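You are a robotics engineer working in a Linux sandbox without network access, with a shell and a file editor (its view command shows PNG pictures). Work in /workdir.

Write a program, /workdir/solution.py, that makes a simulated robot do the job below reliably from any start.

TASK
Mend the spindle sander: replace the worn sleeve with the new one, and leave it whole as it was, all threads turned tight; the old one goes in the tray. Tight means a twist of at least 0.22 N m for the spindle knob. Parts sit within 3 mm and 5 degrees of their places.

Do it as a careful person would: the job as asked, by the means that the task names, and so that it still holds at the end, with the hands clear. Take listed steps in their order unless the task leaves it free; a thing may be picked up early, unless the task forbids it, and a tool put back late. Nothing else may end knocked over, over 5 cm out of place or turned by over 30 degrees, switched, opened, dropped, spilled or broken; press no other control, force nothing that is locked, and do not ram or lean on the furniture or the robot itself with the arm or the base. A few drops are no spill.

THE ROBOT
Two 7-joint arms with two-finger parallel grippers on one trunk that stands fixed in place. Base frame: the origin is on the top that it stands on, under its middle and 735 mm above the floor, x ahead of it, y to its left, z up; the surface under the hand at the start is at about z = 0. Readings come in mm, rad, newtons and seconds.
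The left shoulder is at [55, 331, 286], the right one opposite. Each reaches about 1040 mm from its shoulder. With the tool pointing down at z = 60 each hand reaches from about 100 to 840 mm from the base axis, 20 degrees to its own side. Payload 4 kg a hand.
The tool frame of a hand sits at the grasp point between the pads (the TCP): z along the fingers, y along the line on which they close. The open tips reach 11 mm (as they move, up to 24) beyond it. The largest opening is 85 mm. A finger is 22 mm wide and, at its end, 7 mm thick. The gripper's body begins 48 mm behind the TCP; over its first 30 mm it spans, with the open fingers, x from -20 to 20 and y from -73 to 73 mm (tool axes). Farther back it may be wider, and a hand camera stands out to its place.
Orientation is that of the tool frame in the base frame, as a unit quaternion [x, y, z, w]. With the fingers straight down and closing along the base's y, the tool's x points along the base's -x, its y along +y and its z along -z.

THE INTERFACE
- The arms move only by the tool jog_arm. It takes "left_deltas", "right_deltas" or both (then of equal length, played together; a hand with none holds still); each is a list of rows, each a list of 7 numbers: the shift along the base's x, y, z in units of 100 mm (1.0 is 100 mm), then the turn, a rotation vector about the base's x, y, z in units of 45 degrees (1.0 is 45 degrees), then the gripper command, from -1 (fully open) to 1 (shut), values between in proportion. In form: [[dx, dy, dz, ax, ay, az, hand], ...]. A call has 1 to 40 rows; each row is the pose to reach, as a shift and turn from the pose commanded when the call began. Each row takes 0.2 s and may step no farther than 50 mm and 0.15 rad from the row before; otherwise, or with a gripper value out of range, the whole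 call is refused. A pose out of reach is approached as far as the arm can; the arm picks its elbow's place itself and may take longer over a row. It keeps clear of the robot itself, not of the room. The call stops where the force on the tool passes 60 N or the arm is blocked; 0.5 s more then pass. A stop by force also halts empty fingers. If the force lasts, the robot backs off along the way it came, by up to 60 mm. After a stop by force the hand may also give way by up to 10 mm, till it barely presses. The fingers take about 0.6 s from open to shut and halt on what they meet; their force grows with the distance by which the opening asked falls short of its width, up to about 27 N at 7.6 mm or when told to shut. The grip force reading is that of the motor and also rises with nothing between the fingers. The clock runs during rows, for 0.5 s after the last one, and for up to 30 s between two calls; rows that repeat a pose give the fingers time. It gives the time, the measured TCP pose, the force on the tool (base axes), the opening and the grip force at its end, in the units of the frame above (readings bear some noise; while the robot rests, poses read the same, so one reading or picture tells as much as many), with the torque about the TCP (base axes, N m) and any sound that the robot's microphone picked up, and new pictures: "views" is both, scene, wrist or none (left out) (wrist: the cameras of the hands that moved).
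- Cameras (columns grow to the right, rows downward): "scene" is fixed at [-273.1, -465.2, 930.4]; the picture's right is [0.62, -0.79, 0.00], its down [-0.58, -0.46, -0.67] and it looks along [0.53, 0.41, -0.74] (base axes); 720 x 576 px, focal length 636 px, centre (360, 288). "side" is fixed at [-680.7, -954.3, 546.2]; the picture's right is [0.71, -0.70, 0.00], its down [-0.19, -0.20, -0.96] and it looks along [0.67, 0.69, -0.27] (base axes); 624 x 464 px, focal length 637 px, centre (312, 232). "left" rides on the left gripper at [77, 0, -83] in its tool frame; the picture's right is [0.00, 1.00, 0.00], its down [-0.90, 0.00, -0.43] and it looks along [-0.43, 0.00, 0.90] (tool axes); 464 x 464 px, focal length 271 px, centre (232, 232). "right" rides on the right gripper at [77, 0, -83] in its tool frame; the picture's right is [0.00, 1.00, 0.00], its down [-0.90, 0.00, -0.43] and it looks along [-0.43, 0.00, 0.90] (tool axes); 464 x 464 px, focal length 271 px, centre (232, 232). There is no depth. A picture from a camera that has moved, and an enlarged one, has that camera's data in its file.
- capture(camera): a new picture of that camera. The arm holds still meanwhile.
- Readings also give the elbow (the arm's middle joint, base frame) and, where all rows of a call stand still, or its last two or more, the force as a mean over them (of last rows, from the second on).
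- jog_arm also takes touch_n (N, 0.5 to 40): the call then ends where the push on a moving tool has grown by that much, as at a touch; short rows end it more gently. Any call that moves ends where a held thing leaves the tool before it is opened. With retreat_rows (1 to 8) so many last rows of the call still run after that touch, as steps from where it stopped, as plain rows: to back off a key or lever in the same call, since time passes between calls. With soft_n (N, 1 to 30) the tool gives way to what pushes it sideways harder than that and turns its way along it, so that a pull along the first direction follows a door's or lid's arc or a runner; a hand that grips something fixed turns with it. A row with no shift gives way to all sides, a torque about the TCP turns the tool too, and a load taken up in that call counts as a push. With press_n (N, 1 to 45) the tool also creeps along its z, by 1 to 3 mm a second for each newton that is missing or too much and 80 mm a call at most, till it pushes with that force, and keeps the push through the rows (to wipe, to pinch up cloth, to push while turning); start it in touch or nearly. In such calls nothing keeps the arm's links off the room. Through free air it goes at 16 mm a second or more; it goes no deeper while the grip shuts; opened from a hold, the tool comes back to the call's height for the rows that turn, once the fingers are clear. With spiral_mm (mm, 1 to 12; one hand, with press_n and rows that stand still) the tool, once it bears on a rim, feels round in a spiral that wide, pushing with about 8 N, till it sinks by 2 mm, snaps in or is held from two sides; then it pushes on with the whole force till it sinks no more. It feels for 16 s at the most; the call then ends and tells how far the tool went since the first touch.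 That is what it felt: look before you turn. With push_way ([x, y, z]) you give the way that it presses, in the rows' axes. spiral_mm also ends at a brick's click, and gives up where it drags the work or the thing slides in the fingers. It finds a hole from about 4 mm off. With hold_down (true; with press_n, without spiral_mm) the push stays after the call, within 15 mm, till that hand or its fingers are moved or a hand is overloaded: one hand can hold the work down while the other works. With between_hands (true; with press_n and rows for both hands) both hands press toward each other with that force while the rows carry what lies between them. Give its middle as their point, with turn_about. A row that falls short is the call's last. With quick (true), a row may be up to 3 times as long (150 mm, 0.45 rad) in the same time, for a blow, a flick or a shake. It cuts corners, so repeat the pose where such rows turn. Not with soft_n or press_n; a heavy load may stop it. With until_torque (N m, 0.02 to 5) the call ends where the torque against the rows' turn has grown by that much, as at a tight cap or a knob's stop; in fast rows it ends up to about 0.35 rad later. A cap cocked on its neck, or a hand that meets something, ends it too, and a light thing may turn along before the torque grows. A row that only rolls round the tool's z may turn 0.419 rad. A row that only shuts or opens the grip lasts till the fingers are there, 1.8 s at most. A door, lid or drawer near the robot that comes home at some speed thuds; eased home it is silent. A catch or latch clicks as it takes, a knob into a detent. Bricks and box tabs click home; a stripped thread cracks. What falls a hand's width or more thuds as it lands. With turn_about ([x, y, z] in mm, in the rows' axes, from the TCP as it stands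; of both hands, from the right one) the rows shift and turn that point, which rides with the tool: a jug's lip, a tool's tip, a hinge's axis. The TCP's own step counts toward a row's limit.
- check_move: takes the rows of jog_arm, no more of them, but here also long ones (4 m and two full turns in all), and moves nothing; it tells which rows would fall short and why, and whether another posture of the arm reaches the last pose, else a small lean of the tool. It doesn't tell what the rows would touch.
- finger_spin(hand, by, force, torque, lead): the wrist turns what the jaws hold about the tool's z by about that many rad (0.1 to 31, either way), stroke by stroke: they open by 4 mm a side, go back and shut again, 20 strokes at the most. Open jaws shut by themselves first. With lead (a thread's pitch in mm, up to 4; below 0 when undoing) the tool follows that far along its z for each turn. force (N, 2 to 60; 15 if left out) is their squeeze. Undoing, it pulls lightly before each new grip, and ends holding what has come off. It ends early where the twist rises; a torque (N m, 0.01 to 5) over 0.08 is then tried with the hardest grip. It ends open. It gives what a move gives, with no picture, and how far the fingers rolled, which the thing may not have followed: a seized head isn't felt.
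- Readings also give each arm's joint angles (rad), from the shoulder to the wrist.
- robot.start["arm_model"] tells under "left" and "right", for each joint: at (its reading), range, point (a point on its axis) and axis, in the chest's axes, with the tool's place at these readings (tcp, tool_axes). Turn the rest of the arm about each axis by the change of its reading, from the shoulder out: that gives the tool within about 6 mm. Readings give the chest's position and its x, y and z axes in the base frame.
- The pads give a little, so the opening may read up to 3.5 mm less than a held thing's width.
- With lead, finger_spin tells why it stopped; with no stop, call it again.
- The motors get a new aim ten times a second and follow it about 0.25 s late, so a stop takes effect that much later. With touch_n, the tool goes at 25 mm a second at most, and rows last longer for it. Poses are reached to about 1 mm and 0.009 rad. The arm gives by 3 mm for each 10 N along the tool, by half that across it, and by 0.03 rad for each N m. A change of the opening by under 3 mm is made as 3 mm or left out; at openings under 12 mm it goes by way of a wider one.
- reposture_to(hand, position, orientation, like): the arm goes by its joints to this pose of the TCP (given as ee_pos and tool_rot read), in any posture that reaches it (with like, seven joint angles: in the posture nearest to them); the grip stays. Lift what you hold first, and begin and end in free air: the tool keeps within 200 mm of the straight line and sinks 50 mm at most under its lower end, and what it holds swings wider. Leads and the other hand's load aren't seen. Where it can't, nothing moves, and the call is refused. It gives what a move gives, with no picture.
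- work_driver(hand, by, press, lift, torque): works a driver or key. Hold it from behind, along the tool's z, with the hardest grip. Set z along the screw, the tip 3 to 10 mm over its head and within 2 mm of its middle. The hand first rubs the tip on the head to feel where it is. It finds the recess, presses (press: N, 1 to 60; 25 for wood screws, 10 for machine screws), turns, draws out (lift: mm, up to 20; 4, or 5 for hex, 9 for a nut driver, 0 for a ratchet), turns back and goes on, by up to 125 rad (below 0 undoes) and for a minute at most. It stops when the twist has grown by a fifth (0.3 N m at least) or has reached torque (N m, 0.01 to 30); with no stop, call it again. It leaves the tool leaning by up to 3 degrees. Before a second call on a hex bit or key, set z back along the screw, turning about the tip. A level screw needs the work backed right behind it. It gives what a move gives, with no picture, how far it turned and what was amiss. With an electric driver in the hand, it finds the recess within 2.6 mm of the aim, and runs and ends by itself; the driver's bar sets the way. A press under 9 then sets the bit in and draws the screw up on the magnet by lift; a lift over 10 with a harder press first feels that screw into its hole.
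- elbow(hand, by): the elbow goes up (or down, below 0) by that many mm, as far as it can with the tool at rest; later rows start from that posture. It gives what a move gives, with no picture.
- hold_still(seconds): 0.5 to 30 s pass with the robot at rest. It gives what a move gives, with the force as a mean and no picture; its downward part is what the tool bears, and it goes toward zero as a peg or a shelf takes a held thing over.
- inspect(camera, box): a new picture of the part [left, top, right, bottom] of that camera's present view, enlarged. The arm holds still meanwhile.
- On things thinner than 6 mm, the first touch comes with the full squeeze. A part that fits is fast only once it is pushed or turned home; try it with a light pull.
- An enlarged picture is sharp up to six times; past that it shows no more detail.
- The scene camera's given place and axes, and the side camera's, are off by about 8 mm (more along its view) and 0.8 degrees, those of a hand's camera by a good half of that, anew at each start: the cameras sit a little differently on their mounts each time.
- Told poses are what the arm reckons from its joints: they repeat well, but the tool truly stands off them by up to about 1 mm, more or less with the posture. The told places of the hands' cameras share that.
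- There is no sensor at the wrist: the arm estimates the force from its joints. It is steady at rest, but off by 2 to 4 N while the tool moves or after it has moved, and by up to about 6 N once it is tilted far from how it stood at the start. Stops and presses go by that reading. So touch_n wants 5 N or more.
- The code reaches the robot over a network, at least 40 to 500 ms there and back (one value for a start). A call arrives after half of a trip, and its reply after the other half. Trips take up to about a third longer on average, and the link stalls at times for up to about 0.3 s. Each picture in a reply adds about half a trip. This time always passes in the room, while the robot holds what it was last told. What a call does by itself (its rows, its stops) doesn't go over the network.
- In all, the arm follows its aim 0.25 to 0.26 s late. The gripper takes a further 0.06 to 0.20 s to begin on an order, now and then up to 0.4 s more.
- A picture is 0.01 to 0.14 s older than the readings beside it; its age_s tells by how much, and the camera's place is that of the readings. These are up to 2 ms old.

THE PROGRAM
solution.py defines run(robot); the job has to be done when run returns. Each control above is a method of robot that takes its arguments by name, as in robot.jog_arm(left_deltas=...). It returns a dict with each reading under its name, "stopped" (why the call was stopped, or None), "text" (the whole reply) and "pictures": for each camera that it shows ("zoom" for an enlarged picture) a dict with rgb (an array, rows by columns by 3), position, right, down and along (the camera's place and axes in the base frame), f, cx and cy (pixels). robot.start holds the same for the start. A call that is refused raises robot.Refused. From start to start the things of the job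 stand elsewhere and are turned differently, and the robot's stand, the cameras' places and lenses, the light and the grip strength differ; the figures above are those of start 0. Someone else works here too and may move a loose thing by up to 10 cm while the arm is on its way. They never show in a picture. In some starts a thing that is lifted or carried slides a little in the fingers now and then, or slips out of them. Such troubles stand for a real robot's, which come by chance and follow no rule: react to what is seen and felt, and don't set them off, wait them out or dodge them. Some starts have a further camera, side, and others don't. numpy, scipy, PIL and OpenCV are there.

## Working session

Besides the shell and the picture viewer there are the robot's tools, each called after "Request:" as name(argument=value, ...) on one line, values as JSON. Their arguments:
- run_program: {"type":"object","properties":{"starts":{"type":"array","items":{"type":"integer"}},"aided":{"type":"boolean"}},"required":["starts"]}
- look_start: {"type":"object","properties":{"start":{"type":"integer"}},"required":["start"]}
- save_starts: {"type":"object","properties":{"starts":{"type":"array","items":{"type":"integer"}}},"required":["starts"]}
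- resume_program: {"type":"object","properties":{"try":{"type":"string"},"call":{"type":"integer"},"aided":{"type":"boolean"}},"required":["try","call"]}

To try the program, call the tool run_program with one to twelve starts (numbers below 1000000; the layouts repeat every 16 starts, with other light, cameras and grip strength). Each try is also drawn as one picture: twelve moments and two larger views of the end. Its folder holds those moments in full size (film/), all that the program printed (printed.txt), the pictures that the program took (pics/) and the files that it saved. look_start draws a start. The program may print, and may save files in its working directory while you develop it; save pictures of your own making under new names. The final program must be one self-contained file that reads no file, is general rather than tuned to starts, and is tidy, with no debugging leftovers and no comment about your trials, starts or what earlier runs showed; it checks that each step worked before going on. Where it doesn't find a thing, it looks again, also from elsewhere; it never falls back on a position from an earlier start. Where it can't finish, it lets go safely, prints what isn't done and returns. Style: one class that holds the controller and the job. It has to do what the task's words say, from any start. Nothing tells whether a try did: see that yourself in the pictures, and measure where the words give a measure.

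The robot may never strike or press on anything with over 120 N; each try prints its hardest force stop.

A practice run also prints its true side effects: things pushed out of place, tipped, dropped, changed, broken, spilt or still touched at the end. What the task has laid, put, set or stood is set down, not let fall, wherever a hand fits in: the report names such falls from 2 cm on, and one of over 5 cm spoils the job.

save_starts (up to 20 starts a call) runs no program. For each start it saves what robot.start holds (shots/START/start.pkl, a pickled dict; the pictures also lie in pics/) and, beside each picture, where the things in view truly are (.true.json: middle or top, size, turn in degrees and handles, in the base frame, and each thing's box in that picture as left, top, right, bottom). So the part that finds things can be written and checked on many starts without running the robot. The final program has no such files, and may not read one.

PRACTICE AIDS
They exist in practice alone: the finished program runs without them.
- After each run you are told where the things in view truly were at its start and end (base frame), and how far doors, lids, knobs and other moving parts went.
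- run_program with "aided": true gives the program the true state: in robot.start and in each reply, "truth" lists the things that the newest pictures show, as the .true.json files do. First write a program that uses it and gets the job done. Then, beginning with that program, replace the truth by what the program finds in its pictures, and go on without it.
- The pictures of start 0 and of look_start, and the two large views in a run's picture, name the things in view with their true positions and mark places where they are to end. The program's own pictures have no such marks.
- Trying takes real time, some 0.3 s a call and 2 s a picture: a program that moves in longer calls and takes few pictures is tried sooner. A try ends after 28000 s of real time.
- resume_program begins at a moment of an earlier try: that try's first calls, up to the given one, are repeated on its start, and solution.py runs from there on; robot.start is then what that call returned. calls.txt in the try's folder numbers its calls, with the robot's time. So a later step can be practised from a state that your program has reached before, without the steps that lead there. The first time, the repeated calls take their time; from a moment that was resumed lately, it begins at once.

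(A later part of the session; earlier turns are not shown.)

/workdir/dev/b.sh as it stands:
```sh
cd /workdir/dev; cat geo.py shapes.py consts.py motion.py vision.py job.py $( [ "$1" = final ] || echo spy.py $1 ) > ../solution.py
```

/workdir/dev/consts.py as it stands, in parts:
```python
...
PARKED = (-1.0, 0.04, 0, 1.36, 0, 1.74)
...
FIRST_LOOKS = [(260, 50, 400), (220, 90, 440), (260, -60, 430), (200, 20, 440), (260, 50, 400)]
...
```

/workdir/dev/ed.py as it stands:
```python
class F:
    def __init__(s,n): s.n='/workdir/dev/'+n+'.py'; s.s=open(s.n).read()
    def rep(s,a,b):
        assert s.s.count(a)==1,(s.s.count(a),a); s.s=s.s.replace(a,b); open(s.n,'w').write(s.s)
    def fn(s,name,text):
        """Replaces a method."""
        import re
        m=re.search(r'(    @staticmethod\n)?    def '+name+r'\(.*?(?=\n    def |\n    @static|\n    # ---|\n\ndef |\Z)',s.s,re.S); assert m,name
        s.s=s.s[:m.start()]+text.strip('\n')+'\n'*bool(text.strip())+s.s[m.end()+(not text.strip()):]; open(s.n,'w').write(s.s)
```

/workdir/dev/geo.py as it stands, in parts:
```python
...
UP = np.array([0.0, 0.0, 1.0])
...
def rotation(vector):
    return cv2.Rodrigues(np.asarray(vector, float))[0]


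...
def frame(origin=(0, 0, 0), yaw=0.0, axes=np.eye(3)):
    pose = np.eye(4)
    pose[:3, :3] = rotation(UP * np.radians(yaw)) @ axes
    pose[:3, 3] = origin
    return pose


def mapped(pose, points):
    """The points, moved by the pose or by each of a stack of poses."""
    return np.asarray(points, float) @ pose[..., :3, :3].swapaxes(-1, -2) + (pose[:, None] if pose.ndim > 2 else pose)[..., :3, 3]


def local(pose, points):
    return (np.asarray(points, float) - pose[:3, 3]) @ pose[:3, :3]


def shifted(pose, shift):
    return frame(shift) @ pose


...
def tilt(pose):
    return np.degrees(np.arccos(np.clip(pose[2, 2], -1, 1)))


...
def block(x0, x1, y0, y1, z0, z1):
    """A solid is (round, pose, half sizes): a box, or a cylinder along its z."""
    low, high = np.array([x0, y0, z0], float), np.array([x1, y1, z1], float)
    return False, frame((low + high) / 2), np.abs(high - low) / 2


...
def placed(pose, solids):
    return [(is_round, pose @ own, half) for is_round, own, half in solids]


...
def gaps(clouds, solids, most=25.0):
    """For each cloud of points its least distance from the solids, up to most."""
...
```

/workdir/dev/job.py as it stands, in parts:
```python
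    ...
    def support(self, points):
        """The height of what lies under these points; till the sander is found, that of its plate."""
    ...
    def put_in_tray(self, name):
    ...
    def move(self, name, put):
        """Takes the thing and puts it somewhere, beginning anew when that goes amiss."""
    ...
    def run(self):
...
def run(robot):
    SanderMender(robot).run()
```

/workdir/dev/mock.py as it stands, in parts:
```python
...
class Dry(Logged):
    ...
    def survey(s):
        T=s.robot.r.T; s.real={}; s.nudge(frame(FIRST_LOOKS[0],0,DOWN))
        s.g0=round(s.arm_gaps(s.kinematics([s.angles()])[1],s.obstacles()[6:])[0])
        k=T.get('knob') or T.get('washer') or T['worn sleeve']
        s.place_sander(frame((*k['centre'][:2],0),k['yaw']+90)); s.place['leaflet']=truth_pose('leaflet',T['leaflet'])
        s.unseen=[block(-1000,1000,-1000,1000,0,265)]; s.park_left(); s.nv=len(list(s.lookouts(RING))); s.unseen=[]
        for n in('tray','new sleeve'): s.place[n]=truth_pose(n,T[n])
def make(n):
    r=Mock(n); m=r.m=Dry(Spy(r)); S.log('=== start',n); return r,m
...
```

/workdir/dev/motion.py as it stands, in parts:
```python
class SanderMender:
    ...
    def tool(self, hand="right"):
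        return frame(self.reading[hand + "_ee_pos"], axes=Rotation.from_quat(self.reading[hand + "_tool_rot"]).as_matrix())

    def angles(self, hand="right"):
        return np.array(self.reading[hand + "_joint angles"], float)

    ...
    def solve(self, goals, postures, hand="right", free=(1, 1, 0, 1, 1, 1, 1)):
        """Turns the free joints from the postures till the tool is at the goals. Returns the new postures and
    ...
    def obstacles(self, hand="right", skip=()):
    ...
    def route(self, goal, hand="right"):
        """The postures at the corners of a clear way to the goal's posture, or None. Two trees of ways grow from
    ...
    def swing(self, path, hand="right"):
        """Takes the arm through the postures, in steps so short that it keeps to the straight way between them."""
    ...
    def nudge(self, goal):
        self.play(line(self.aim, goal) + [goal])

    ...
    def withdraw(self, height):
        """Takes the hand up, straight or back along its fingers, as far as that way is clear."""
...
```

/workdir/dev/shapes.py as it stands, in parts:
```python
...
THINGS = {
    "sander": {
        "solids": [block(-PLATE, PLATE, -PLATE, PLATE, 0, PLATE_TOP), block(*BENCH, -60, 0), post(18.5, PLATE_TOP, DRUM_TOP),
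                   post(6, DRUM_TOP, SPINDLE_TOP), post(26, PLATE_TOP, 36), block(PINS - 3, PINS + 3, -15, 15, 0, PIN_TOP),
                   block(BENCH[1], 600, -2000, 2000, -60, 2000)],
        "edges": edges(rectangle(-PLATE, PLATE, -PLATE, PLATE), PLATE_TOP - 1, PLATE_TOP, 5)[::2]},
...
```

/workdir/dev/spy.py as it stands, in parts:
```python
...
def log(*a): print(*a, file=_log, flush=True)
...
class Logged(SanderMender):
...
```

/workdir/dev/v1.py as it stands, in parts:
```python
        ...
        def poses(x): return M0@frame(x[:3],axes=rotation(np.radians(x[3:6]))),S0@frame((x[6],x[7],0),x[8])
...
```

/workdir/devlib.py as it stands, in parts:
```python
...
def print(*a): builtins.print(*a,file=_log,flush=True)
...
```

```bash
cd /workdir/dev; python - <<'E'
from ed import F
v=F('vision')
v.rep('''        for point in FIRST_LOOKS:
            self.nudge''','''        below = block(-1000, 1000, -1000, 1000, 0, THINGS["leaflet"]["height"])
        self.unseen = [below, block(self.tool("left")[0, 3] + 58, 1000, -1000, 1000, 0, 2000)]
        self.park_left()
        for point in FIRST_LOOKS:
            self.nudge''')
v.rep('''        self.unseen = [block(-1000, 1000, -1000, 1000, 0, THINGS["leaflet"]["height"])]
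''','''        self.unseen = [below]
''')
j=F('job')
j.fn('park_left','''
    def park_left(self):
        if np.abs(self.angles("left")[:6] - PARKED).max() > 0.3:
            self.swing(self.route(np.r_[PARKED, np.clip(self.angles("left")[6], -2.7, 2.7)], "left") or [], "left")
''')
m=F('motion')
m.rep('''                    clear = (i for i''','''                    clear = (i for i''')
k=F('mock')
k.rep("s.real={}; s.nudge(","s.real={}; s.unseen=[block(-1000,1000,-1000,1000,0,265),block(s.tool('left')[0,3]+58,1000,-1000,1000,0,2000)]; s.park_left(); s.nudge(")
E
grep -B8 "^TypeError" /tmp/mock/log.txt | head -12
```

```text
    t = time.process_time(); r = super().route(*a); t = time.process_time() - t
                                 ~~~~~~~~~~~~~^^^^
  File "/workdir/solution.py", line 413, in route
    ends = np.array([self.solve(self.tool(hand)[None], [self.angles(hand)], hand, np.ones(7))[0][0], goal])
                     ~~~~~~~~~~^^^^^^^^^^^^^^^^^^^^^^^^^^^^^^^^^^^^^^^^^^^^^^^^^^^^^^^^^^^^^^
  File "/workdir/solution.py", line 362, in solve
    postures = (postures + np.pi) % (2 * np.pi) - np.pi
                ~~~~~~~~~^~~~~~~
TypeError: can only concatenate list (not "float") to list
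--
    t = time.process_time(); r = super().route(*a); t = time.process_time() - t
                                 ~~~~~~~~~~~~~^^^^
```

```bash
cd /workdir/dev; python - <<'E'
from ed import F
m=F('motion'); m.rep("self.solve(self.tool(hand)[None], [self.angles(hand)], hand,","self.solve(self.tool(hand)[None], self.angles(hand)[None], hand,")
E
sh b.sh; cd /workdir/dev; export OMP_NUM_THREADS=1 OPENBLAS_NUM_THREADS=1; timeout 550 python mock.py 0 43 44 2003 33; grep "ROUTE\|NOGOAL\|Error\|===" /tmp/mock/log.txt | head -40
```

```text
0 ok 6 575 s cpu 14 elb u -213.0 44.0 g0 25 short 0 top 168 L [ 65 347 706] {gu: [165, -30, -97], kn: [-60, 60], co: [45, 75], wa: [-90, 150], wo: [54, 235]}
43 ok 6 562 s cpu 16 elb u -201.0 55.0 g0 25 short 0 top 170 L [ 65 347 706] {gu: [165, -30, -97], kn: [-60, -60], co: [45, 75], wa: [0, -150], wo: [54, 235]}
44 ok 6 570 s cpu 16 elb u -201.0 58.0 g0 25 short 0 top 171 L [ 64 347 706] {gu: [165, 30, -97], kn: [-60, -60], co: [45, 75], wa: [-30, -150], wo: [54, 235]}
2003 ok 6 572 s cpu 12 elb u -205.0 61.0 g0 25 short 0 top 174 L [ 65 347 706] {gu: [165, -30, -96], kn: [-60, -60], co: [45, 75], wa: [0, -150], wo: [58, 235]}
33 ok 6 561 s cpu 12 elb u -213.0 70.0 g0 25 short 0 top 196 L [ 65 347 706] {gu: [-90, 165, -7], kn: [-60, 60], co: [45, 75], wa: [165, 120], wo: [54, 235]}
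=== start 0
=== start 43
=== start 44
=== start 2003
 ROUTE 6 0.5s
=== start 33
```

```bash
cd /workdir/dev; export OMP_NUM_THREADS=1 OPENBLAS_NUM_THREADS=1; grep -A26 "=== start 2003" /tmp/mock/log.txt | cut -c1-140; cat > m5.py <<'E'
from mock import *
import glob
for n in sorted(int(f.split('/')[-1]) for f in glob.glob('/workdir/shots/*')):
    r,m=make(n); t0=time.time(); L=[]; sw=m.swing
    def swing(p,h='right'): L.append(len(p)); sw(p,h)
    m.swing=swing
    m.survey()
    if m.nv<6 or m.g0<25 or max(L)>2 or min(L)<2 or getattr(r,'short',0): print(n,m.nv,m.g0,L,round(r.t),getattr(r,'short',0),round(time.time()-t0))
E
timeout 550 python m5.py
```

```text
=== start 2003
  1 rep0L t=2 p=[317.9 571.9 393.9] y=10 l=1 F=[0 0 0] w=85.2 el=[ 94 355 705] q7=-2.5 dq=0.50 dt=2.2 cpu=0.0 off=0.00 
  2 rep0L t=4 p=[238.1 604.4 450.2] y=22 l=0 F=[0 0 0] w=85.2 el=[ 65 347 706] q7=-2.5 dq=0.50 dt=2.2 cpu=0.0 off=0.00 
  3 jog13 t=8 p=[260.  50. 400.] y=0 l=0 F=[0 0 0] w=85.0 el=[  50 -182  680] q7=-0.8  
 sander [186. 132.] -6.0 [ 77.3   0.8 -83.3]
 ROUTE 6 0.5s
  4 rep0 t=10 p=[233.6 253.8 439. ] y=8 l=35 F=[0 0 0] w=85.0 el=[  58 -172  676] q7=-0.7 dq=0.47 dt=2.1 cpu=0.5 off=0.00 
  5 rep0 t=12 p=[243.1 383.6 551.2] y=0 l=67 F=[0 0 0] w=85.0 el=[  67 -162  671] q7=-0.5 dq=0.47 dt=2.2 cpu=0.0 off=0.00 
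  6 rep0 t=14 p=[322.9 416.1 633.5] y=-17 l=86 F=[0 0 0] w=85.0 el=[  78 -152  667] q7=-0.4 dq=0.47 dt=2.1 cpu=0.0 off=0.00 
  7 rep0 t=16 p=[420.1 377.  600.6] y=-43 l=83 F=[0 0 0] w=85.0 el=[  90 -144  662] q7=-0.2 dq=0.47 dt=2.1 cpu=0.0 off=0.00 
  8 rep0 t=18 p=[297.4 510.3 502.7] y=-23 l=81 F=[0 0 0] w=85.0 el=[ 62 -57 606] q7=-0.2 dq=0.34 dt=1.8 cpu=0.0 off=0.00 
  9 rep0 t=20 p=[370.  459.6 437.6] y=-54 l=69 F=[0 0 0] w=85.0 el=[ 83 -56 605] q7=-0.1 dq=0.48 dt=2.1 cpu=0.0 off=0.00 
  10 rep0 t=22 p=[311.1 387.9 313. ] y=-86 l=38 F=[0 0 0] w=85.0 el=[105 -57 603] q7=0.1 dq=0.48 dt=2.2 cpu=0.0 off=0.00 
  11 rep0 t=24 p=[390.5 258.5 385.2] y=-91 l=40 F=[0 0 0] w=85.0 el=[ 111 -136  656] q7=0.0 dq=0.22 dt=1.4 cpu=0.0 off=0.00 
  12 rep0 t=26 p=[210.2 169.1 299.9] y=-96 l=0 F=[0 0 0] w=85.0 el=[ 126 -131  651] q7=0.2 dq=0.50 dt=2.2 cpu=0.0 off=0.00 
  13 rep0 t=30 p=[154.2  24.4 330. ] y=-156 l=0 F=[0 0 0] w=85.0 el=[  81 -275  702] q7=-0.9 dq=1.08 dt=3.9 cpu=0.0 off=0.00 
  14 rep0 t=32 p=[176.1 133.  290. ] y=174 l=0 F=[0 0 0] w=85.0 el=[ 107 -165  670] q7=-1.4 dq=0.54 dt=2.4 cpu=0.0 off=0.00 
  15 rep0 t=37 p=[186. 132. 300.] y=99 l=0 F=[0 0 0] w=85.0 el=[ 111 -167  670] q7=-2.7 dq=1.29 dt=4.6 cpu=0.0 off=0.00 
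  16 rep0 t=40 p=[200.1 200.  325.1] y=151 l=0 F=[0 0 0] w=85.0 el=[ 126 -105  636] q7=-1.8 dq=0.91 dt=3.4 cpu=0.1 off=0.00 
  17 rep0 t=44 p=[208.5 250.3 340. ] y=-156 l=0 F=[0 0 0] w=85.0 el=[138 -50 590] q7=-0.9 dq=0.91 dt=3.5 cpu=0.0 off=0.00 
  18 rep0 t=49 p=[233.5 195.8 324.2] y=-81 l=0 F=[0 0 0] w=85.0 el=[ 141 -105  632] q7=0.5 dq=1.38 dt=4.8 cpu=0.0 off=0.00 
  19 rep0 t=54 p=[245.7 125.7 300. ] y=-6 l=0 F=[0 0 0] w=85.0 el=[ 134 -163  665] q7=1.9 dq=1.38 dt=4.9 cpu=0.0 off=0.00 
TAKE guard
  20 jog2 t=55 p=[245.7 125.7 300. ] y=-6 l=0 F=[0 0 0] w=69.0 el=[ 134 -163  665] q7=1.9  
  21 rep0 t=56 p=[249.6 125.3 219. ] y=-6 l=0 F=[0 0 0] w=69.0 el=[ 144 -143  653] q7=1.9 dq=0.23 dt=1.4 cpu=0.0 off=0.00 
  22 jog2 t=57 p=[249.7 125.3 219. ] y=-6 l=0 F=[0 0 0] w=69.0 el=[ 144 -143  653] q7=1.9  
  23 jog14 t=61 p=[249.6 125.3 150. ] y=-6 l=0 F=[0 0 0] w=69.0 el=[ 155 -117  636] q7=1.9  
8 6 25 [3, 2, 2, 2, 2, 2, 2] 43 0 0
13 6 25 [3, 2, 2, 2, 2, 2, 2] 43 0 0
17 6 25 [4, 2, 2, 2, 2, 2, 2] 46 0 1
19 6 25 [3, 2, 2, 2, 2, 2, 2] 43 0 0
20 6 25 [3, 2, 2, 2, 2, 2, 2] 50 0 1
24 6 25 [3, 2, 2, 2, 2, 2, 2] 50 0 1
36 6 25 [3, 2, 2, 2, 2, 2, 2] 47 0 2
37 6 25 [4, 2, 2, 2, 2, 2, 2] 52 0 1
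43 6 25 [2, 4, 2, 2, 2, 2, 2] 50 0 1
2003 6 25 [2, 6, 2, 2, 2, 2, 2] 54 0 1
2012 6 25 [2, 4, 2, 2, 2, 2, 2] 50 0 1
2028 6 25 [2, 4, 2, 2, 2, 2, 2] 48 0 1
2047 6 25 [2, 4, 2, 2, 2, 2, 2] 58 0 1
```

```bash
cd /workdir/dev; export OMP_NUM_THREADS=1 OPENBLAS_NUM_THREADS=1; timeout 550 python mock.py 1 2 3 4 5 6 7 8 9 10 11 12 13 14 15 | sed 's/elb u//; s/L \[.*6\]//'; grep "ROUTE\|NOGOAL\|Error" /tmp/mock/log.txt | head -40
```

```text
1 ok 6 570 s cpu 14  -213.0 70.0 g0 25 short 0 top 196  {gu: [-90, 165, -7], kn: [-60, 60], co: [45, 75], wa: [165, 120], wo: [54, 235]}
2 ok 6 560 s cpu 11  -201.0 58.0 g0 25 short 0 top 170  {gu: [165, 30, -97], kn: [-60, -60], co: [45, 75], wa: [-15, -165], wo: [54, 235]}
3 ok 6 560 s cpu 10  -201.0 58.0 g0 25 short 0 top 173  {gu: [165, 30, -97], kn: [-60, -60], co: [30, -75], wa: [0, -150], wo: [54, 235]}
4 ok 6 584 s cpu 9  -213.0 44.0 g0 25 short 0 top 165  {gu: [165, -30, -97], kn: [-60, 60], co: [45, 75], wa: [-90, 150], wo: [54, 235]}
5 ok 6 576 s cpu 11  -216.0 44.0 g0 25 short 0 top 165 , kn: [-60, 60], co: [45, 75], wa: [-90, 150], wo: [58, 235]}
6 ok 6 583 s cpu 15  -201.0 89.0 g0 25 short 0 top 268  {gu: [165, 30, -97], kn: [-60, -60], co: [45, 75], wa: [180, 195], wo: [54, 235]}
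7 ok 6 560 s cpu 15  -231.0 78.0 g0 25 short 0 top 307 , kn: [-60, 60], co: [30, 75], wa: [165, -45], wo: [58, 235]}
8 ok 6 578 s cpu 10  -216.0 44.0 g0 25 short 0 top 166 , kn: [-60, 60], co: [45, 75], wa: [-90, 150], wo: [58, 235]}
9 ok 6 568 s cpu 9  -201.0 58.0 g0 25 short 0 top 165  {gu: [165, 30, -97], kn: [-60, -60], co: [30, -75], wa: [-30, -180], wo: [54, 235]}
10 ok 6 569 s cpu 9  -228.0 108.0 g0 25 short 0 top 174  {gu: [165, 30, -97], kn: [-60, 60], co: [45, 75], wa: [-15, -150], wo: [54, 235]}
11 ok 6 558 s cpu 9  -201.0 58.0 g0 25 short 0 top 170  {gu: [165, 30, -97], kn: [-60, -60], co: [30, -75], wa: [0, -150], wo: [54, 235]}
12 ok 6 564 s cpu 11  -201.0 80.0 g0 25 short 0 top 171  {gu: [165, -30, -97], kn: [-60, -60], co: [45, 75], wa: [165, 135], wo: [54, 235]}
13 ok 6 577 s cpu 8  -214.0 44.0 g0 25 short 0 top 168 L [ 65 347 707] {gu: [165, -30, -97], kn: [-60, 60], co: [45, 75], wa: [-90, 150], wo: [54, 235]}
14 ok 6 589 s cpu 10  -213.0 47.0 g0 25 short 0 top 174  {gu: [165, 30, -97], kn: [-60, 60], co: [45, 75], wa: [-90, 150], wo: [54, 235]}
15 ok 6 575 s cpu 13  -202.0 58.0 g0 25 short 0 top 194  {gu: [165, 30, -97], kn: [-60, -60], co: [30, -75], wa: [-15, -165], wo: [54, 235]}
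 ROUTE 4 2.3s
```

```bash
cd /workdir/dev; awk '/=== start (6|7)$/{p=1; print} /=== start 8/{p=0} p' /tmp/mock/log.txt | awk '/^(FIT|SET_|PUT|SCREW|===)/{print; c=1; next} /^TAKE/{c=0} c&&/rep0/' | cut -c1-90 | head -90
```

```text
=== start 6
=== start 6
  1 rep0L t=2 p=[300.  583.7 421.9] y=9 l=0 F=[0 0 0] w=85.3 el=[ 85 357 705] q7=-2.5 dq=0
  2 rep0L t=3 p=[238.2 604.3 450.3] y=18 l=0 F=[0 0 0] w=85.3 el=[ 65 347 706] q7=-2.5 dq=
  4 rep0 t=13 p=[210.9 168.7 299.9] y=-97 l=0 F=[0 0 0] w=85.0 el=[ 126 -131  651] q7=0.2 
  5 rep0 t=17 p=[152.3  25.  330. ] y=-157 l=0 F=[0 0 0] w=85.0 el=[  80 -274  703] q7=-0.
  6 rep0 t=20 p=[176.1 133.2 290. ] y=173 l=0 F=[0 0 0] w=85.0 el=[ 107 -165  670] q7=-1.4
  7 rep0 t=24 p=[186.  132.  300.1] y=98 l=0 F=[0 0 0] w=85.0 el=[  68 -154  668] q7=-2.6 
  8 rep0 t=27 p=[192.5 201.1 322.5] y=152 l=2 F=[0 0 0] w=85.0 el=[ 97 -96 634] q7=-1.8 dq
  9 rep0 t=30 p=[210.5 249.9 340. ] y=-157 l=0 F=[0 0 0] w=85.0 el=[139 -51 590] q7=-0.9 d
  10 rep0 t=35 p=[234.4 195.1 324.4] y=-82 l=0 F=[0 0 0] w=85.0 el=[ 141 -105  632] q7=0.5
  11 rep0 t=40 p=[245.6 124.7 300.2] y=-7 l=0 F=[0 0 0] w=85.0 el=[ 134 -164  665] q7=1.8 
SET_ASIDE guard
  18 rep0 t=55 p=[353.4 141.6 185. ] y=-97 l=0 F=[0 0 0] w=50 el=[ 205 -109  613] q7=0.4 d
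  19 rep0 t=56 p=[353.4 141.6 143. ] y=-97 l=0 F=[0 0 0] w=50 el=[212 -97 601] q7=0.4 dq=0
SET_ASIDE knob
  83 rep0 t=221 p=[119.   78.9 189.8] y=-106 l=0 F=[0 0 0] w=39 el=[  88 -178  677] q7=-0.
  84 rep0 t=222 p=[119.   79.   88.1] y=-106 l=0 F=[0 0 0] w=39 el=[  97 -114  645] q7=-0.
SET_ASIDE collar
  96 rep0 t=241 p=[239.6 200.3 184.2] y=-112 l=0 F=[0 0 0] w=26 el=[152 -78 610] q7=-0.1 d
  97 rep0 t=242 p=[239.6 200.4  82.4] y=-112 l=0 F=[0 0 0] w=26 el=[164 -43 576] q7=-0.1 d
SET_ASIDE washer
  108 rep0 t=262 p=[243.7 224.5 166. ] y=-70 l=3 F=[0 0 0] w=46 el=[163 -63 595] q7=0.7 dq
  109 rep0 t=265 p=[307.6 291.4 137.5] y=-28 l=6 F=[0 0 0] w=46 el=[210 -16 522] q7=1.5 dq
  110 rep0 t=268 p=[372.6 328.9  99.5] y=15 l=9 F=[0 0 0] w=46 el=[257  10 436] q7=2.3 dq=
  111 rep0 t=269 p=[388.4 303.6  47.7] y=23 l=0 F=[0 0 0] w=46 el=[251  25 406] q7=2.5 dq=
PUT_IN_TRAY worn sleeve
  126 rep0 t=297 p=[250.3 245.1 223.6] y=55 l=25 F=[0 0 0] w=41 el=[ 181 -152  648] q7=2.4
  127 rep0 t=299 p=[268.1 358.8 227.9] y=53 l=28 F=[0 0 0] w=41 el=[125 -52 595] q7=2.6 dq
  128 rep0 t=300 p=[268. 359. 125.] y=53 l=28 F=[0 0 0] w=41 el=[131 -21 562] q7=2.5 dq=0.
FIT new sleeve
  140 rep0 t=324 p=[124.7 -37.5 157.1] y=-33 l=0 F=[0 0 0] w=41 el=[  84 -247  698] q7=1.2
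  141 rep0 t=325 p=[123.  -45.2 226.8] y=-33 l=0 F=[0 0 0] w=41 el=[  71 -305  706] q7=1.2
  142 rep0 t=327 p=[153.1  47.  235. ] y=-57 l=0 F=[0 0 0] w=41 el=[  92 -224  692] q7=0.8
  143 rep0 t=329 p=[185.9 131.8 227.7] y=-82 l=0 F=[0 0 0] w=41 el=[ 116 -148  661] q7=0.4
FIT washer
  159 rep0 t=363 p=[253.7 461.  287.9] y=12 l=30 F=[0 0 0] w=46 el=[178   6 510] q7=2.1 dq
  160 rep0 t=364 p=[356.9 294.4 132. ] y=10 l=1 F=[0 0 0] w=46 el=[229   7 473] q7=2.2 dq=
  161 rep0 t=366 p=[299.6 262.4 157.4] y=-6 l=0 F=[0 0 0] w=46 el=[192 -24 543] q7=1.9 dq=
  162 rep0 t=368 p=[241.2 207.6 174.4] y=-21 l=0 F=[0 0 0] w=46 el=[154 -71 603] q7=1.5 dq
  163 rep0 t=369 p=[186.  132.  181.7] y=-37 l=0 F=[0 0 0] w=46 el=[ 121 -130  651] q7=1.2
FIT collar
  175 rep0 t=391 p=[239.7 200.8 184.2] y=-97 l=0 F=[0 0 0] w=26 el=[152 -78 610] q7=0.2 dq
  176 rep0 t=393 p=[186.  132.  184.3] y=-112 l=0 F=[0 0 0] w=26 el=[ 120 -132  652] q7=-0
SCREW_ON knob
  188 rep0 t=412 p=[119.1  79.6 189.9] y=-106 l=0 F=[0 0 0] w=39 el=[  88 -178  677] q7=-0
  189 rep0 t=419 p=[185.9 131.7 190.1] y=-1 l=0 F=[0 0 0] w=39 el=[ 120 -134  654] q7=1.8 
FIT guard
  247 rep0 t=568 p=[353.4 141.6 185. ] y=-97 l=0 F=[0 0 0] w=50 el=[ 205 -109  613] q7=0.4
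  248 rep0 t=573 p=[249.5 124.2 185. ] y=-7 l=0 F=[0 0 0] w=50 el=[ 149 -132  646] q7=1.8 
=== start 7
=== start 7
  1 rep0L t=2 p=[317.6 563.5 417.2] y=13 l=1 F=[0 0 0] w=85.2 el=[ 87 352 705] q7=-2.6 dq=
  2 rep0L t=4 p=[237.8 604.8 450.1] y=26 l=0 F=[0 0 0] w=85.2 el=[ 65 347 706] q7=-2.6 dq=
  4 rep0 t=14 p=[210.1 119.6 299.9] y=-96 l=0 F=[0 0 0] w=85.0 el=[ 118 -174  672] q7=0.2 
  5 rep0 t=18 p=[154.6 -25.3 330. ] y=-156 l=0 F=[0 0 0] w=85.0 el=[  69 -320  706] q7=-0.
  6 rep0 t=20 p=[176.2  83.1 290. ] y=174 l=0 F=[0 0 0] w=85.0 el=[ 100 -209  687] q7=-1.4
  7 rep0 t=25 p=[186.  82. 300.] y=99 l=0 F=[0 0 0] w=85.0 el=[ 102 -211  687] q7=-2.7 dq=
  8 rep0 t=28 p=[199.5 146.2 323.7] y=151 l=0 F=[0 0 0] w=85.0 el=[ 117 -156  665] q7=-1.8
  9 rep0 t=32 p=[208.5 200.3 340. ] y=-156 l=0 F=[0 0 0] w=85.0 el=[ 130 -104  634] q7=-0.
  10 rep0 t=37 p=[233.1 142.6 322.9] y=-81 l=0 F=[0 0 0] w=85.0 el=[ 131 -153  661] q7=0.5
  11 rep0 t=42 p=[245.8  75.9 300.2] y=-6 l=0 F=[0 0 0] w=85.0 el=[ 124 -205  683] q7=1.9 
SET_ASIDE guard
  18 rep0 t=53 p=[249.5  74.9 314.4] y=-6 l=0 F=[0 0 0] w=50 el=[ 124 -207  683] q7=1.9 dq
  19 rep0 t=55 p=[190.6   5.3 284.8] y=-6 l=0 F=[0 0 0] w=50 el=[  89 -272  702] q7=1.8 dq
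  20 rep0 t=57 p=[138.8 -79.  244.2] y=-6 l=0 F=[0 0 0] w=50 el=[  61 -343  706] q7=1.8 dq
  21 rep0 t=59 p=[138.9 -79.  143. ] y=-6 l=0 F=[0 0 0] w=50 el=[  86 -265  701] q7=1.8 dq
SET_ASIDE knob
  86 rep0 t=225 p=[132.5 147.2 189.9] y=-60 l=0 F=[0 0 0] w=39 el=[  97 -126  652] q7=0.7 
  87 rep0 t=227 p=[132.5 147.3  88.1] y=-60 l=0 F=[0 0 0] w=39 el=[105 -75 618] q7=0.7 dq=
SET_ASIDE collar
  98 rep0 t=244 p=[223.4 152.7 184.2] y=-81 l=0 F=[0 0 0] w=26 el=[ 139 -114  638] q7=0.5 
  99 rep0 t=245 p=[223.5 152.8  82.4] y=-81 l=0 F=[0 0 0] w=26 el=[154 -70 603] q7=0.5 dq=
SET_ASIDE washer
  111 rep0 t=264 p=[345.2  19.8 181.4] y=-96 l=0 F=[0 0 0] w=46 el=[ 183 -188  662] q7=0.6
  112 rep0 t=266 p=[345.4  20.   47.7] y=-96 l=0 F=[0 0 0] w=46 el=[ 233 -127  611] q7=0.6
PUT_IN_TRAY worn sleeve
  124 rep0 t=290 p=[229.3 207.2 239.6] y=-111 l=15 F=[0 0 0] w=41 el=[ 122 -147  660] q7=-
  125 rep0 t=292 p=[267.9 309.8 227.9] y=-111 l=15 F=[0 0 0] w=41 el=[152 -59 595] q7=-0.1
  126 rep0 t=293 p=[268. 310. 125.] y=-111 l=15 F=[0 0 0] w=41 el=[160 -33 567] q7=-0.1 dq
FIT new sleeve
  136 rep0 t=315 p=[354.8 121.6 227.3] y=-43 l=0 F=[0 0 0] w=41 el=[ 196 -133  632] q7=1.4
  137 rep0 t=317 p=[185.9  81.8 227.6] y=-51 l=0 F=[0 0 0] w=41 el=[ 109 -188  679] q7=1.0
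FIT washer
  149 rep0 t=342 p=[345.2  19.7 181.4] y=-66 l=0 F=[0 0 0] w=46 el=[ 183 -188  662] q7=1.1
  150 rep0 t=344 p=[186.   82.  181.7] y=-66 l=0 F=[0 0 0] w=46 el=[ 116 -167  670] q7=0.7
FIT collar
  162 rep0 t=364 p=[223.7 153.3 184.2] y=-81 l=0 F=[0 0 0] w=26 el=[ 140 -113  638] q7=0.5
  163 rep0 t=365 p=[186.   82.  184.3] y=-96 l=0 F=[0 0 0] w=26 el=[ 116 -168  670] q7=0.2
SCREW_ON knob
```

```bash
cd /workdir/dev; export OMP_NUM_THREADS=1 OPENBLAS_NUM_THREADS=1; python - <<'E'
from ed import F
m=F('motion')
m.rep('''            for height, side in itertools.product(poses[:, 2, 3].max() + np.array([0, 15, 35, 60, 90, 130, 180, 240]), (0, 1)):
                lifted, slack = self.solve(shifted(poses[side], UP * (height - poses[side, 2, 3]))[None], ends[[side]], hand)
''','''            for spread, height, side in itertools.product((0, 25, 25, 50, 50), (0, 15, 35, 60, 90, 130, 180), (0, 1)):
                shift = (*self.random.normal(0, spread, 2), poses[:, 2, 3].max() + height - poses[side, 2, 3])
                lifted, slack = self.solve(shifted(poses[side], shift)[None], ends[[side]], hand)
''')
v=F('vision')
v.rep('''        self.unseen = [below]
''','''        self.unseen = [below] + placed(self.place["sander"] @ frame((-45, 0, 0)), THINGS["sander"]["solids"][-1:])
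''')
k=F('mock'); k.rep("s.unseen=[block(-1000,1000,-1000,1000,0,265)];","s.unseen=[block(-1000,1000,-1000,1000,0,265)]+placed(s.place['sander']@frame((-45,0,0)),THINGS['sander']['solids'][-1:]);")
E
cat > m3.py <<'E'
"""fallen (f) or moved (m) things: m3.py mode seed nLayouts [names]"""
from mock import *
import copy,collections
mode=sys.argv[1]; rng=np.random.default_rng(int(sys.argv[2])); names=sys.argv[4:] or ['guard','knob','collar','washer','new sleeve','worn sleeve']
S._log=open(f'/tmp/mock/log_{mode}{sys.argv[2]}.txt','w')
stats=collections.defaultdict(list)
def snap(m,r): return copy.deepcopy((m.place,m.fitted,m.aim,m.opening,m.span,m.reading,r.r,r.cmd,m.real))
def back(m,r,s): m.place,m.fitted,m.aim,m.opening,m.span,m.reading,r.r,r.cmd,m.real=copy.deepcopy(s); m.held=None
for n in rng.choice(16,int(sys.argv[3]),replace=False):
    r,m=make(n); states=[]; co=m.carry_over; tk=m.take
    def carry(o,h):
        st=snap(m,r); p0=m.tool()@m.in_hand; t=co(o,h); states.append((m.held,st,p0[:3,3],t[:3,3])); return t
    def take(nm):
        if nm not in m.fitted: states.extend([(nm,snap(m,r),None,None)]*2)
        tk(nm)
    if mode=='f': m.carry_over=carry
    else: m.take=take
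    m.run(); m.carry_over=co; m.take=tk
    for name,st,a,b in states:
        if name not in names or (mode=='f' and name=='washer'): continue
        back(m,r,st); old=m.place.pop(name,None)
        rests=[p for p in m.rests(name) if tilt(p)>10 and (name!='guard' or tilt(p)<170)]
        for _ in range(500):
            if mode=='f':
                pt=a+(b-a)*rng.random()+rng.normal(0,45,3); pt[2]=0; pt[2]=m.support(pt[None])[0]; P=frame(pt,rng.uniform(0,360))@rests[rng.integers(len(rests))]
            else: P=shifted(old,rotation(UP*rng.uniform(0,7))[0]*rng.uniform(45,100)); pt=P[:3,3]
            pts=mapped(P,THINGS[name]['edges'][:,0])
            if gaps((pts+UP*9)[None],m.obstacles())[0]>(8 if mode=='m' else 1) and (m.support(pts[pts[:,2]<pt[2]+15])==pt[2]).mean()>0.95 and local(m.place['sander'],pt)[0]>-200: break
        m.real[name]=P; m.opening=60; m.withdraw(max(200-m.aim[2,3],1)); cnt=[0]; su=Logged.stand_up
        def stand(nm): cnt[0]+=1; su(m,nm)
        m.stand_up=stand; t0=time.time(); T0=r.t; S.log('#### case',n,name,local(m.place['sander'],pt),tilt(P)); case=(n,name,snap(m,r))
        def put(nm):
            if nm=='worn sleeve': m.put_in_tray(nm)
            else: assert tilt(m.in_hand)>150,'odd grasp'
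        try: m.move(name,put); res='ok'
        except (RuntimeError,AssertionError) as e: res=str(e)[:40]
        del m.stand_up
        stats[name].append((res=='ok',cnt[0],time.time()-t0))
        if res!='ok' or cnt[0]>2:
            key=f'{mode}{sys.argv[2]}_{sum(map(len,stats.values()))}'; pickle.dump(case,open(f'/tmp/mock/{key}.pkl','wb'))
            print(key,n,name,'tilt',round(tilt(P)),'at',local(m.place['sander'],pt).round(),'dir',round(np.degrees(np.arctan2(P[1,2],P[0,2]))),res,cnt,round(time.time()-t0),flush=True)
for k,a in stats.items(): a=np.array(a); print(k,int(a[:,0].sum()),'of',len(a),'rounds',np.bincount(a[a[:,0]>0,1].astype(int)),'cpu',a[:,2].mean().round())
E
sh b.sh; (timeout 570 python m3.py f 1 5 > /tmp/f1.txt 2>&1 &) ; timeout 570 python m3.py m 1 10; cat /tmp/f1.txt
```

```text
m1_4 15 washer tilt 0 at [ -63. -147.    0.] dir 0 the hand has no way to the washer [0] 2
m1_40 0 guard tilt 0 at [189. -70.   0.] dir 0 the hand has no way to the guard [0] 1
m1_49 13 guard tilt 0 at [185.  18.   0.] dir 0 the hand has no way to the guard [0] 2
m1_50 13 guard tilt 0 at [183. -86.   0.] dir 0 the hand has no way to the guard [0] 2
m1_65 1 collar tilt 0 at [38. 30. 32.] dir 0 the hand has no way to the collar [0] 1
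m1_70 1 guard tilt 0 at [-183.  168.    0.] dir 0 the hand has no way to the guard [0] 1
m1_89 9 guard tilt 0 at [206.  77.   0.] dir 0 odd grasp [1] 5
m1_90 9 guard tilt 0 at [186.  92.   0.] dir 0 odd grasp [1] 4
m1_99 14 guard tilt 0 at [199. -62.   0.] dir 0 the hand has no way to the guard [0] 1
m1_100 14 guard tilt 0 at [215.  80.   0.] dir 0 odd grasp [1] 5
new sleeve 20 of 20 rounds [17  3] cpu 3.0
washer 19 of 20 rounds [10  9] cpu 2.0
collar 19 of 20 rounds [13  6] cpu 1.0
knob 20 of 20 rounds [16  4] cpu 1.0
guard 12 of 20 rounds [8 4] cpu 3.0
f1_1 6 guard tilt 90 at [27. 39. 32.] dir 3 the guard can't be stood up [35] 221
f1_3 6 collar tilt 90 at [ 37. -11.  32.] dir -132 the hand has no way to the collar [0] 1
```

```bash
cd /workdir/dev; grep -n "#### case" /tmp/mock/log_f1.txt; awk '/#### case/{c++} c==1' /tmp/mock/log_f1.txt | cut -c1-110 | head -60; awk '/#### case/{c++} c==4' /tmp/mock/log_f1.txt | grep -v "jog\|rep0" | cut -c1-110 | head -20;  cat /tmp/f1.txt
```

```text
310:#### case 6 guard [27.2 39.3 32. ] 90.0
808:#### case 6 knob [-25.1 -70.8  32. ] 54.500000000000014
838:#### case 6 collar [ 37.3 -11.4  32. ] 90.0
882:#### case 6 worn sleeve [-17.7  63.1  32. ] 90.0
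907:#### case 6 new sleeve [ -61.1 -147.9    0. ] 90.0
932:#### case 6 collar [33.8 87.6 32. ] 90.0
958:#### case 6 knob [ 47.8 -81.   32. ] 54.5
985:#### case 6 guard [165.1  33.6   0. ] 100.4
#### case 6 guard [27.2 39.3 32. ] 90.0
TAKE guard
 NOGOAL of 0
  253 jog2 t=585 p=[249.6 124.2 200. ] y=-7 l=0 F=[0 0 0] w=29.0 el=[ 147 -138  650] q7=1.8  
  254 rep0 t=586 p=[252.4 165.1 161.3] y=-3 l=13 F=[0 0 0] w=29.0 el=[197 -79 595] q7=2.1 dq=0.25 dt=1.5 cpu=0
  255 rep0 t=588 p=[257.1 201.6 124.9] y=3 l=27 F=[0 0 0] w=29.0 el=[249 -39 524] q7=2.3 dq=0.25 dt=1.4 cpu=0.
  256 jog2 t=589 p=[257.1 201.7 124.9] y=3 l=27 F=[0 0 0] w=29.0 el=[249 -39 524] q7=2.3  
  257 jog12 t=592 p=[229.8 200.4  71.5] y=3 l=27 F=[0 0 0] w=29.0 el=[244 -27 514] q7=2.3  
  258 jog2 t=593 p=[229.8 200.4  71.5] y=3 l=27 F=[0 0 0] w=10 el=[244 -27 514] q7=2.3  
  259 jog3 t=595 p=[229.8 200.4  96.5] y=3 l=27 F=[0 0 0] w=10 el=[239 -34 525] q7=2.3  
STAND_UP guard
  260 rep0 t=598 p=[211.  348.5 104.8] y=-27 l=21 F=[0 0 0] w=10 el=[204  15 479] q7=1.6 dq=0.70 dt=2.9 cpu=3.
  261 rep0 t=600 p=[145.9 477.8 141. ] y=-57 l=27 F=[0 0 0] w=10 el=[156  54 429] q7=0.9 dq=0.70 dt=2.8 cpu=0.
  262 rep0 t=601 p=[142.7 494.1  64.5] y=-57 l=27 F=[0 0 0] w=10 el=[156  70 374] q7=0.9 dq=0.13 dt=1.1 cpu=0.
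  263 jog2 t=603 p=[142.7 494.6  64.5] y=-57 l=27 F=[0 0 0] w=10 el=[156  70 374] q7=0.9  
  264 jog10 t=605 p=[142.7 494.6  39.5] y=-57 l=27 F=[0 0 0] w=10 el=[157  72 363] q7=0.9  
 short guard -0.0
  265 jog2 t=606 p=[142.7 494.6  39.5] y=-57 l=27 F=[0 0 0] w=29.0 el=[157  72 363] q7=0.9  
  266 jog6 t=608 p=[142.7 494.6 100. ] y=-57 l=27 F=[0 0 0] w=29.0 el=[156  69 381] q7=0.9  
 NOGOAL of 0
  267 rep0 t=610 p=[137.5 485.1 101.9] y=-54 l=38 F=[0 0 0] w=29.0 el=[178  47 431] q7=1.2 dq=0.38 dt=1.9 cpu=
  268 rep0 t=612 p=[166.5 457.5  99.9] y=-57 l=45 F=[0 0 0] w=29.0 el=[196  18 479] q7=1.6 dq=0.38 dt=1.8 cpu=
  269 rep0 t=612 p=[166.5 457.8  81. ] y=-57 l=45 F=[0 0 0] w=29.0 el=[198  23 468] q7=1.6 dq=0.04 dt=0.8 cpu=
  270 jog2 t=614 p=[166.4 457.9  80.9] y=-57 l=45 F=[0 0 0] w=29.0 el=[198  23 468] q7=1.6  
  271 jog12 t=617 p=[143.5 493.5  38.6] y=-57 l=45 F=[0 0 0] w=29.0 el=[183  50 417] q7=1.5  
  272 jog2 t=618 p=[143.5 493.5  38.6] y=-57 l=45 F=[0 0 0] w=10 el=[183  50 417] q7=1.5  
  273 jog3 t=620 p=[143.5 493.5  63.6] y=-57 l=45 F=[0 0 0] w=10 el=[180  46 432] q7=1.5  
STAND_UP guard
  274 rep0 t=621 p=[144.  521.7  63.6] y=-57 l=45 F=[0 0 0] w=10 el=[184  56 398] q7=1.3 dq=0.21 dt=1.4 cpu=4.
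  275 jog2 t=622 p=[143.9 521.7  63.6] y=-57 l=45 F=[0 0 0] w=10 el=[184  56 398] q7=1.3  
  276 jog11 t=624 p=[144.  521.8  38.6] y=-57 l=45 F=[0 0 0] w=10 el=[186  60 383] q7=1.4  
 short guard 0.0
  277 jog2 t=626 p=[144.  521.8  38.6] y=-57 l=45 F=[0 0 0] w=29.0 el=[186  60 383] q7=1.4  
  278 jog6 t=628 p=[144.  521.8 100. ] y=-57 l=45 F=[0 0 0] w=29.0 el=[180  51 418] q7=1.3  
 NOGOAL of 0
  279 rep0 t=629 p=[167.  486.1  81. ] y=-57 l=45 F=[0 0 0] w=29.0 el=[197  36 441] q7=1.5 dq=0.21 dt=1.3 cpu=
  280 jog2 t=630 p=[167.  486.1  80.9] y=-57 l=45 F=[0 0 0] w=29.0 el=[197  36 441] q7=1.5  
  281 jog12 t=633 p=[143.9 521.8  38.6] y=-57 l=45 F=[0 0 0] w=29.0 el=[181  61 382] q7=1.4  
  282 jog2 t=634 p=[143.9 521.8  38.6] y=-57 l=45 F=[0 0 0] w=10 el=[181  61 382] q7=1.4  
  283 jog3 t=636 p=[143.9 521.8  63.6] y=-57 l=45 F=[0 0 0] w=10 el=[179  58 398] q7=1.4  
STAND_UP guard
  284 rep0 t=637 p=[143.9 521.8  63.6] y=-57 l=45 F=[0 0 0] w=10 el=[184  56 398] q7=1.3 dq=0.05 dt=0.8 cpu=5.
  285 jog2 t=638 p=[143.9 521.8  63.6] y=-57 l=45 F=[0 0 0] w=10 el=[184  56 398] q7=1.3  
  286 jog10 t=640 p=[143.9 521.8  38.6] y=-57 l=45 F=[0 0 0] w=10 el=[186  60 383] q7=1.4  
 short guard -0.0
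  287 jog2 t=641 p=[143.9 521.8  38.6] y=-57 l=45 F=[0 0 0] w=29.0 el=[186  60 383] q7=1.4  
  288 jog6 t=643 p=[143.9 521.8 100. ] y=-57 l=45 F=[0 0 0] w=29.0 el=[180  51 418] q7=1.3  
 NOGOAL of 0
  289 rep0 t=645 p=[167.  486.1  81. ] y=-57 l=45 F=[0 0 0] w=29.0 el=[197  36 441] q7=1.5 dq=0.21 dt=1.4 cpu=
  290 jog2 t=646 p=[167.  486.1  80.9] y=-57 l=45 F=[0 0 0] w=29.0 el=[197  36 441] q7=1.5  
  291 jog12 t=649 p=[143.9 521.8  38.6] y=-57 l=45 F=[0 0 0] w=29.0 el=[181  61 382] q7=1.4  
  292 jog2 t=650 p=[143.9 521.8  38.6] y=-57 l=45 F=[0 0 0] w=10 el=[181  61 382] q7=1.4  
  293 jog3 t=652 p=[143.9 521.8  63.6] y=-57 l=45 F=[0 0 0] w=10 el=[179  58 398] q7=1.4  
STAND_UP guard
  294 rep0 t=652 p=[143.9 521.8  63.6] y=-57 l=45 F=[0 0 0] w=10 el=[184  56 398] q7=1.3 dq=0.05 dt=0.8 cpu=4.
  295 jog2 t=654 p=[143.9 521.8  63.6] y=-57 l=45 F=[0 0 0] w=10 el=[184  56 398] q7=1.3  
  296 jog11 t=656 p=[143.9 521.8  38.6] y=-57 l=45 F=[0 0 0] w=10 el=[186  60 383] q7=1.4  
 short guard 0.0
  297 jog2 t=657 p=[143.9 521.8  38.6] y=-57 l=45 F=[0 0 0] w=29.0 el=[186  60 383] q7=1.4  
  298 jog6 t=659 p=[143.9 521.8 100. ] y=-57 l=45 F=[0 0 0] w=29.0 el=[180  51 418] q7=1.3  
#### case 6 worn sleeve [-17.7  63.1  32. ] 90.0
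TAKE worn sleeve
PUT_IN_TRAY worn sleeve
 ROUTE 4 2.7s
 short worn sleeve 0.0
f1_1 6 guard tilt 90 at [27. 39. 32.] dir 3 the guard can't be stood up [35] 221
f1_3 6 collar tilt 90 at [ 37. -11.  32.] dir -132 the hand has no way to the collar [0] 1
f1_8 6 guard tilt 100 at [165.  34.   0.] dir 76 the guard can't be stood up [35] 137
```

```bash
cd /workdir; ls; ls dev; cat dev/b.sh; wc -l dev/*.py
```

```text
dev
devlib.py
e1.py
e10.py
e11.py
e12.py
e13.py
e2.py
e3.py
e4.py
e5.py
e6.py
e7.py
e8.py
e9.py
kin.py
mk.sh
mont.py
pics
runs
shots
solution.py
start0
summ.py
t1.py
t2.py
b.sh
cal.pkl
cal0.npy
cal2.pkl
cols.pkl
consts.py
d1.py
d2.py
ed.py
ev.py
geo.py
geo_old.py
job.py
m1.py
m2.py
m3.py
m4.py
m5.py
mock.py
motion.py
old
r1.py
r2.py
r3.py
r4.py
r5.py
r6.py
r7.py
r8.py
rec.py
rp.py
shapes.py
shapes_old.py
spy.py
tri.py
truthdev.py
v1.py
v2.py
v3.py
v4.py
vision.py
x1.py
cd /workdir/dev; cat geo.py shapes.py consts.py motion.py vision.py job.py $( [ "$1" = final ] || echo spy.py $1 ) > ../solution.py
    19 dev/consts.py
     7 dev/d1.py
     9 dev/d2.py
     9 dev/ed.py
    13 dev/ev.py
   205 dev/geo.py
   149 dev/geo_old.py
   434 dev/job.py
    49 dev/m1.py
    28 dev/m2.py
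    42 dev/m3.py
    18 dev/m4.py
     8 dev/m5.py
    82 dev/mock.py
   237 dev/motion.py
    19 dev/r1.py
    30 dev/r2.py
    31 dev/r3.py
    11 dev/r4.py
    15 dev/r5.py
    13 dev/r6.py
    12 dev/r7.py
    21 dev/r8.py
    13 dev/rec.py
    20 dev/rp.py
    82 dev/shapes.py
    58 dev/shapes_old.py
    83 dev/spy.py
    20 dev/tri.py
   104 dev/truthdev.py
    67 dev/v1.py
    15 dev/v2.py
    41 dev/v3.py
    33 dev/v4.py
   281 dev/vision.py
    21 dev/x1.py
  2299 total
```

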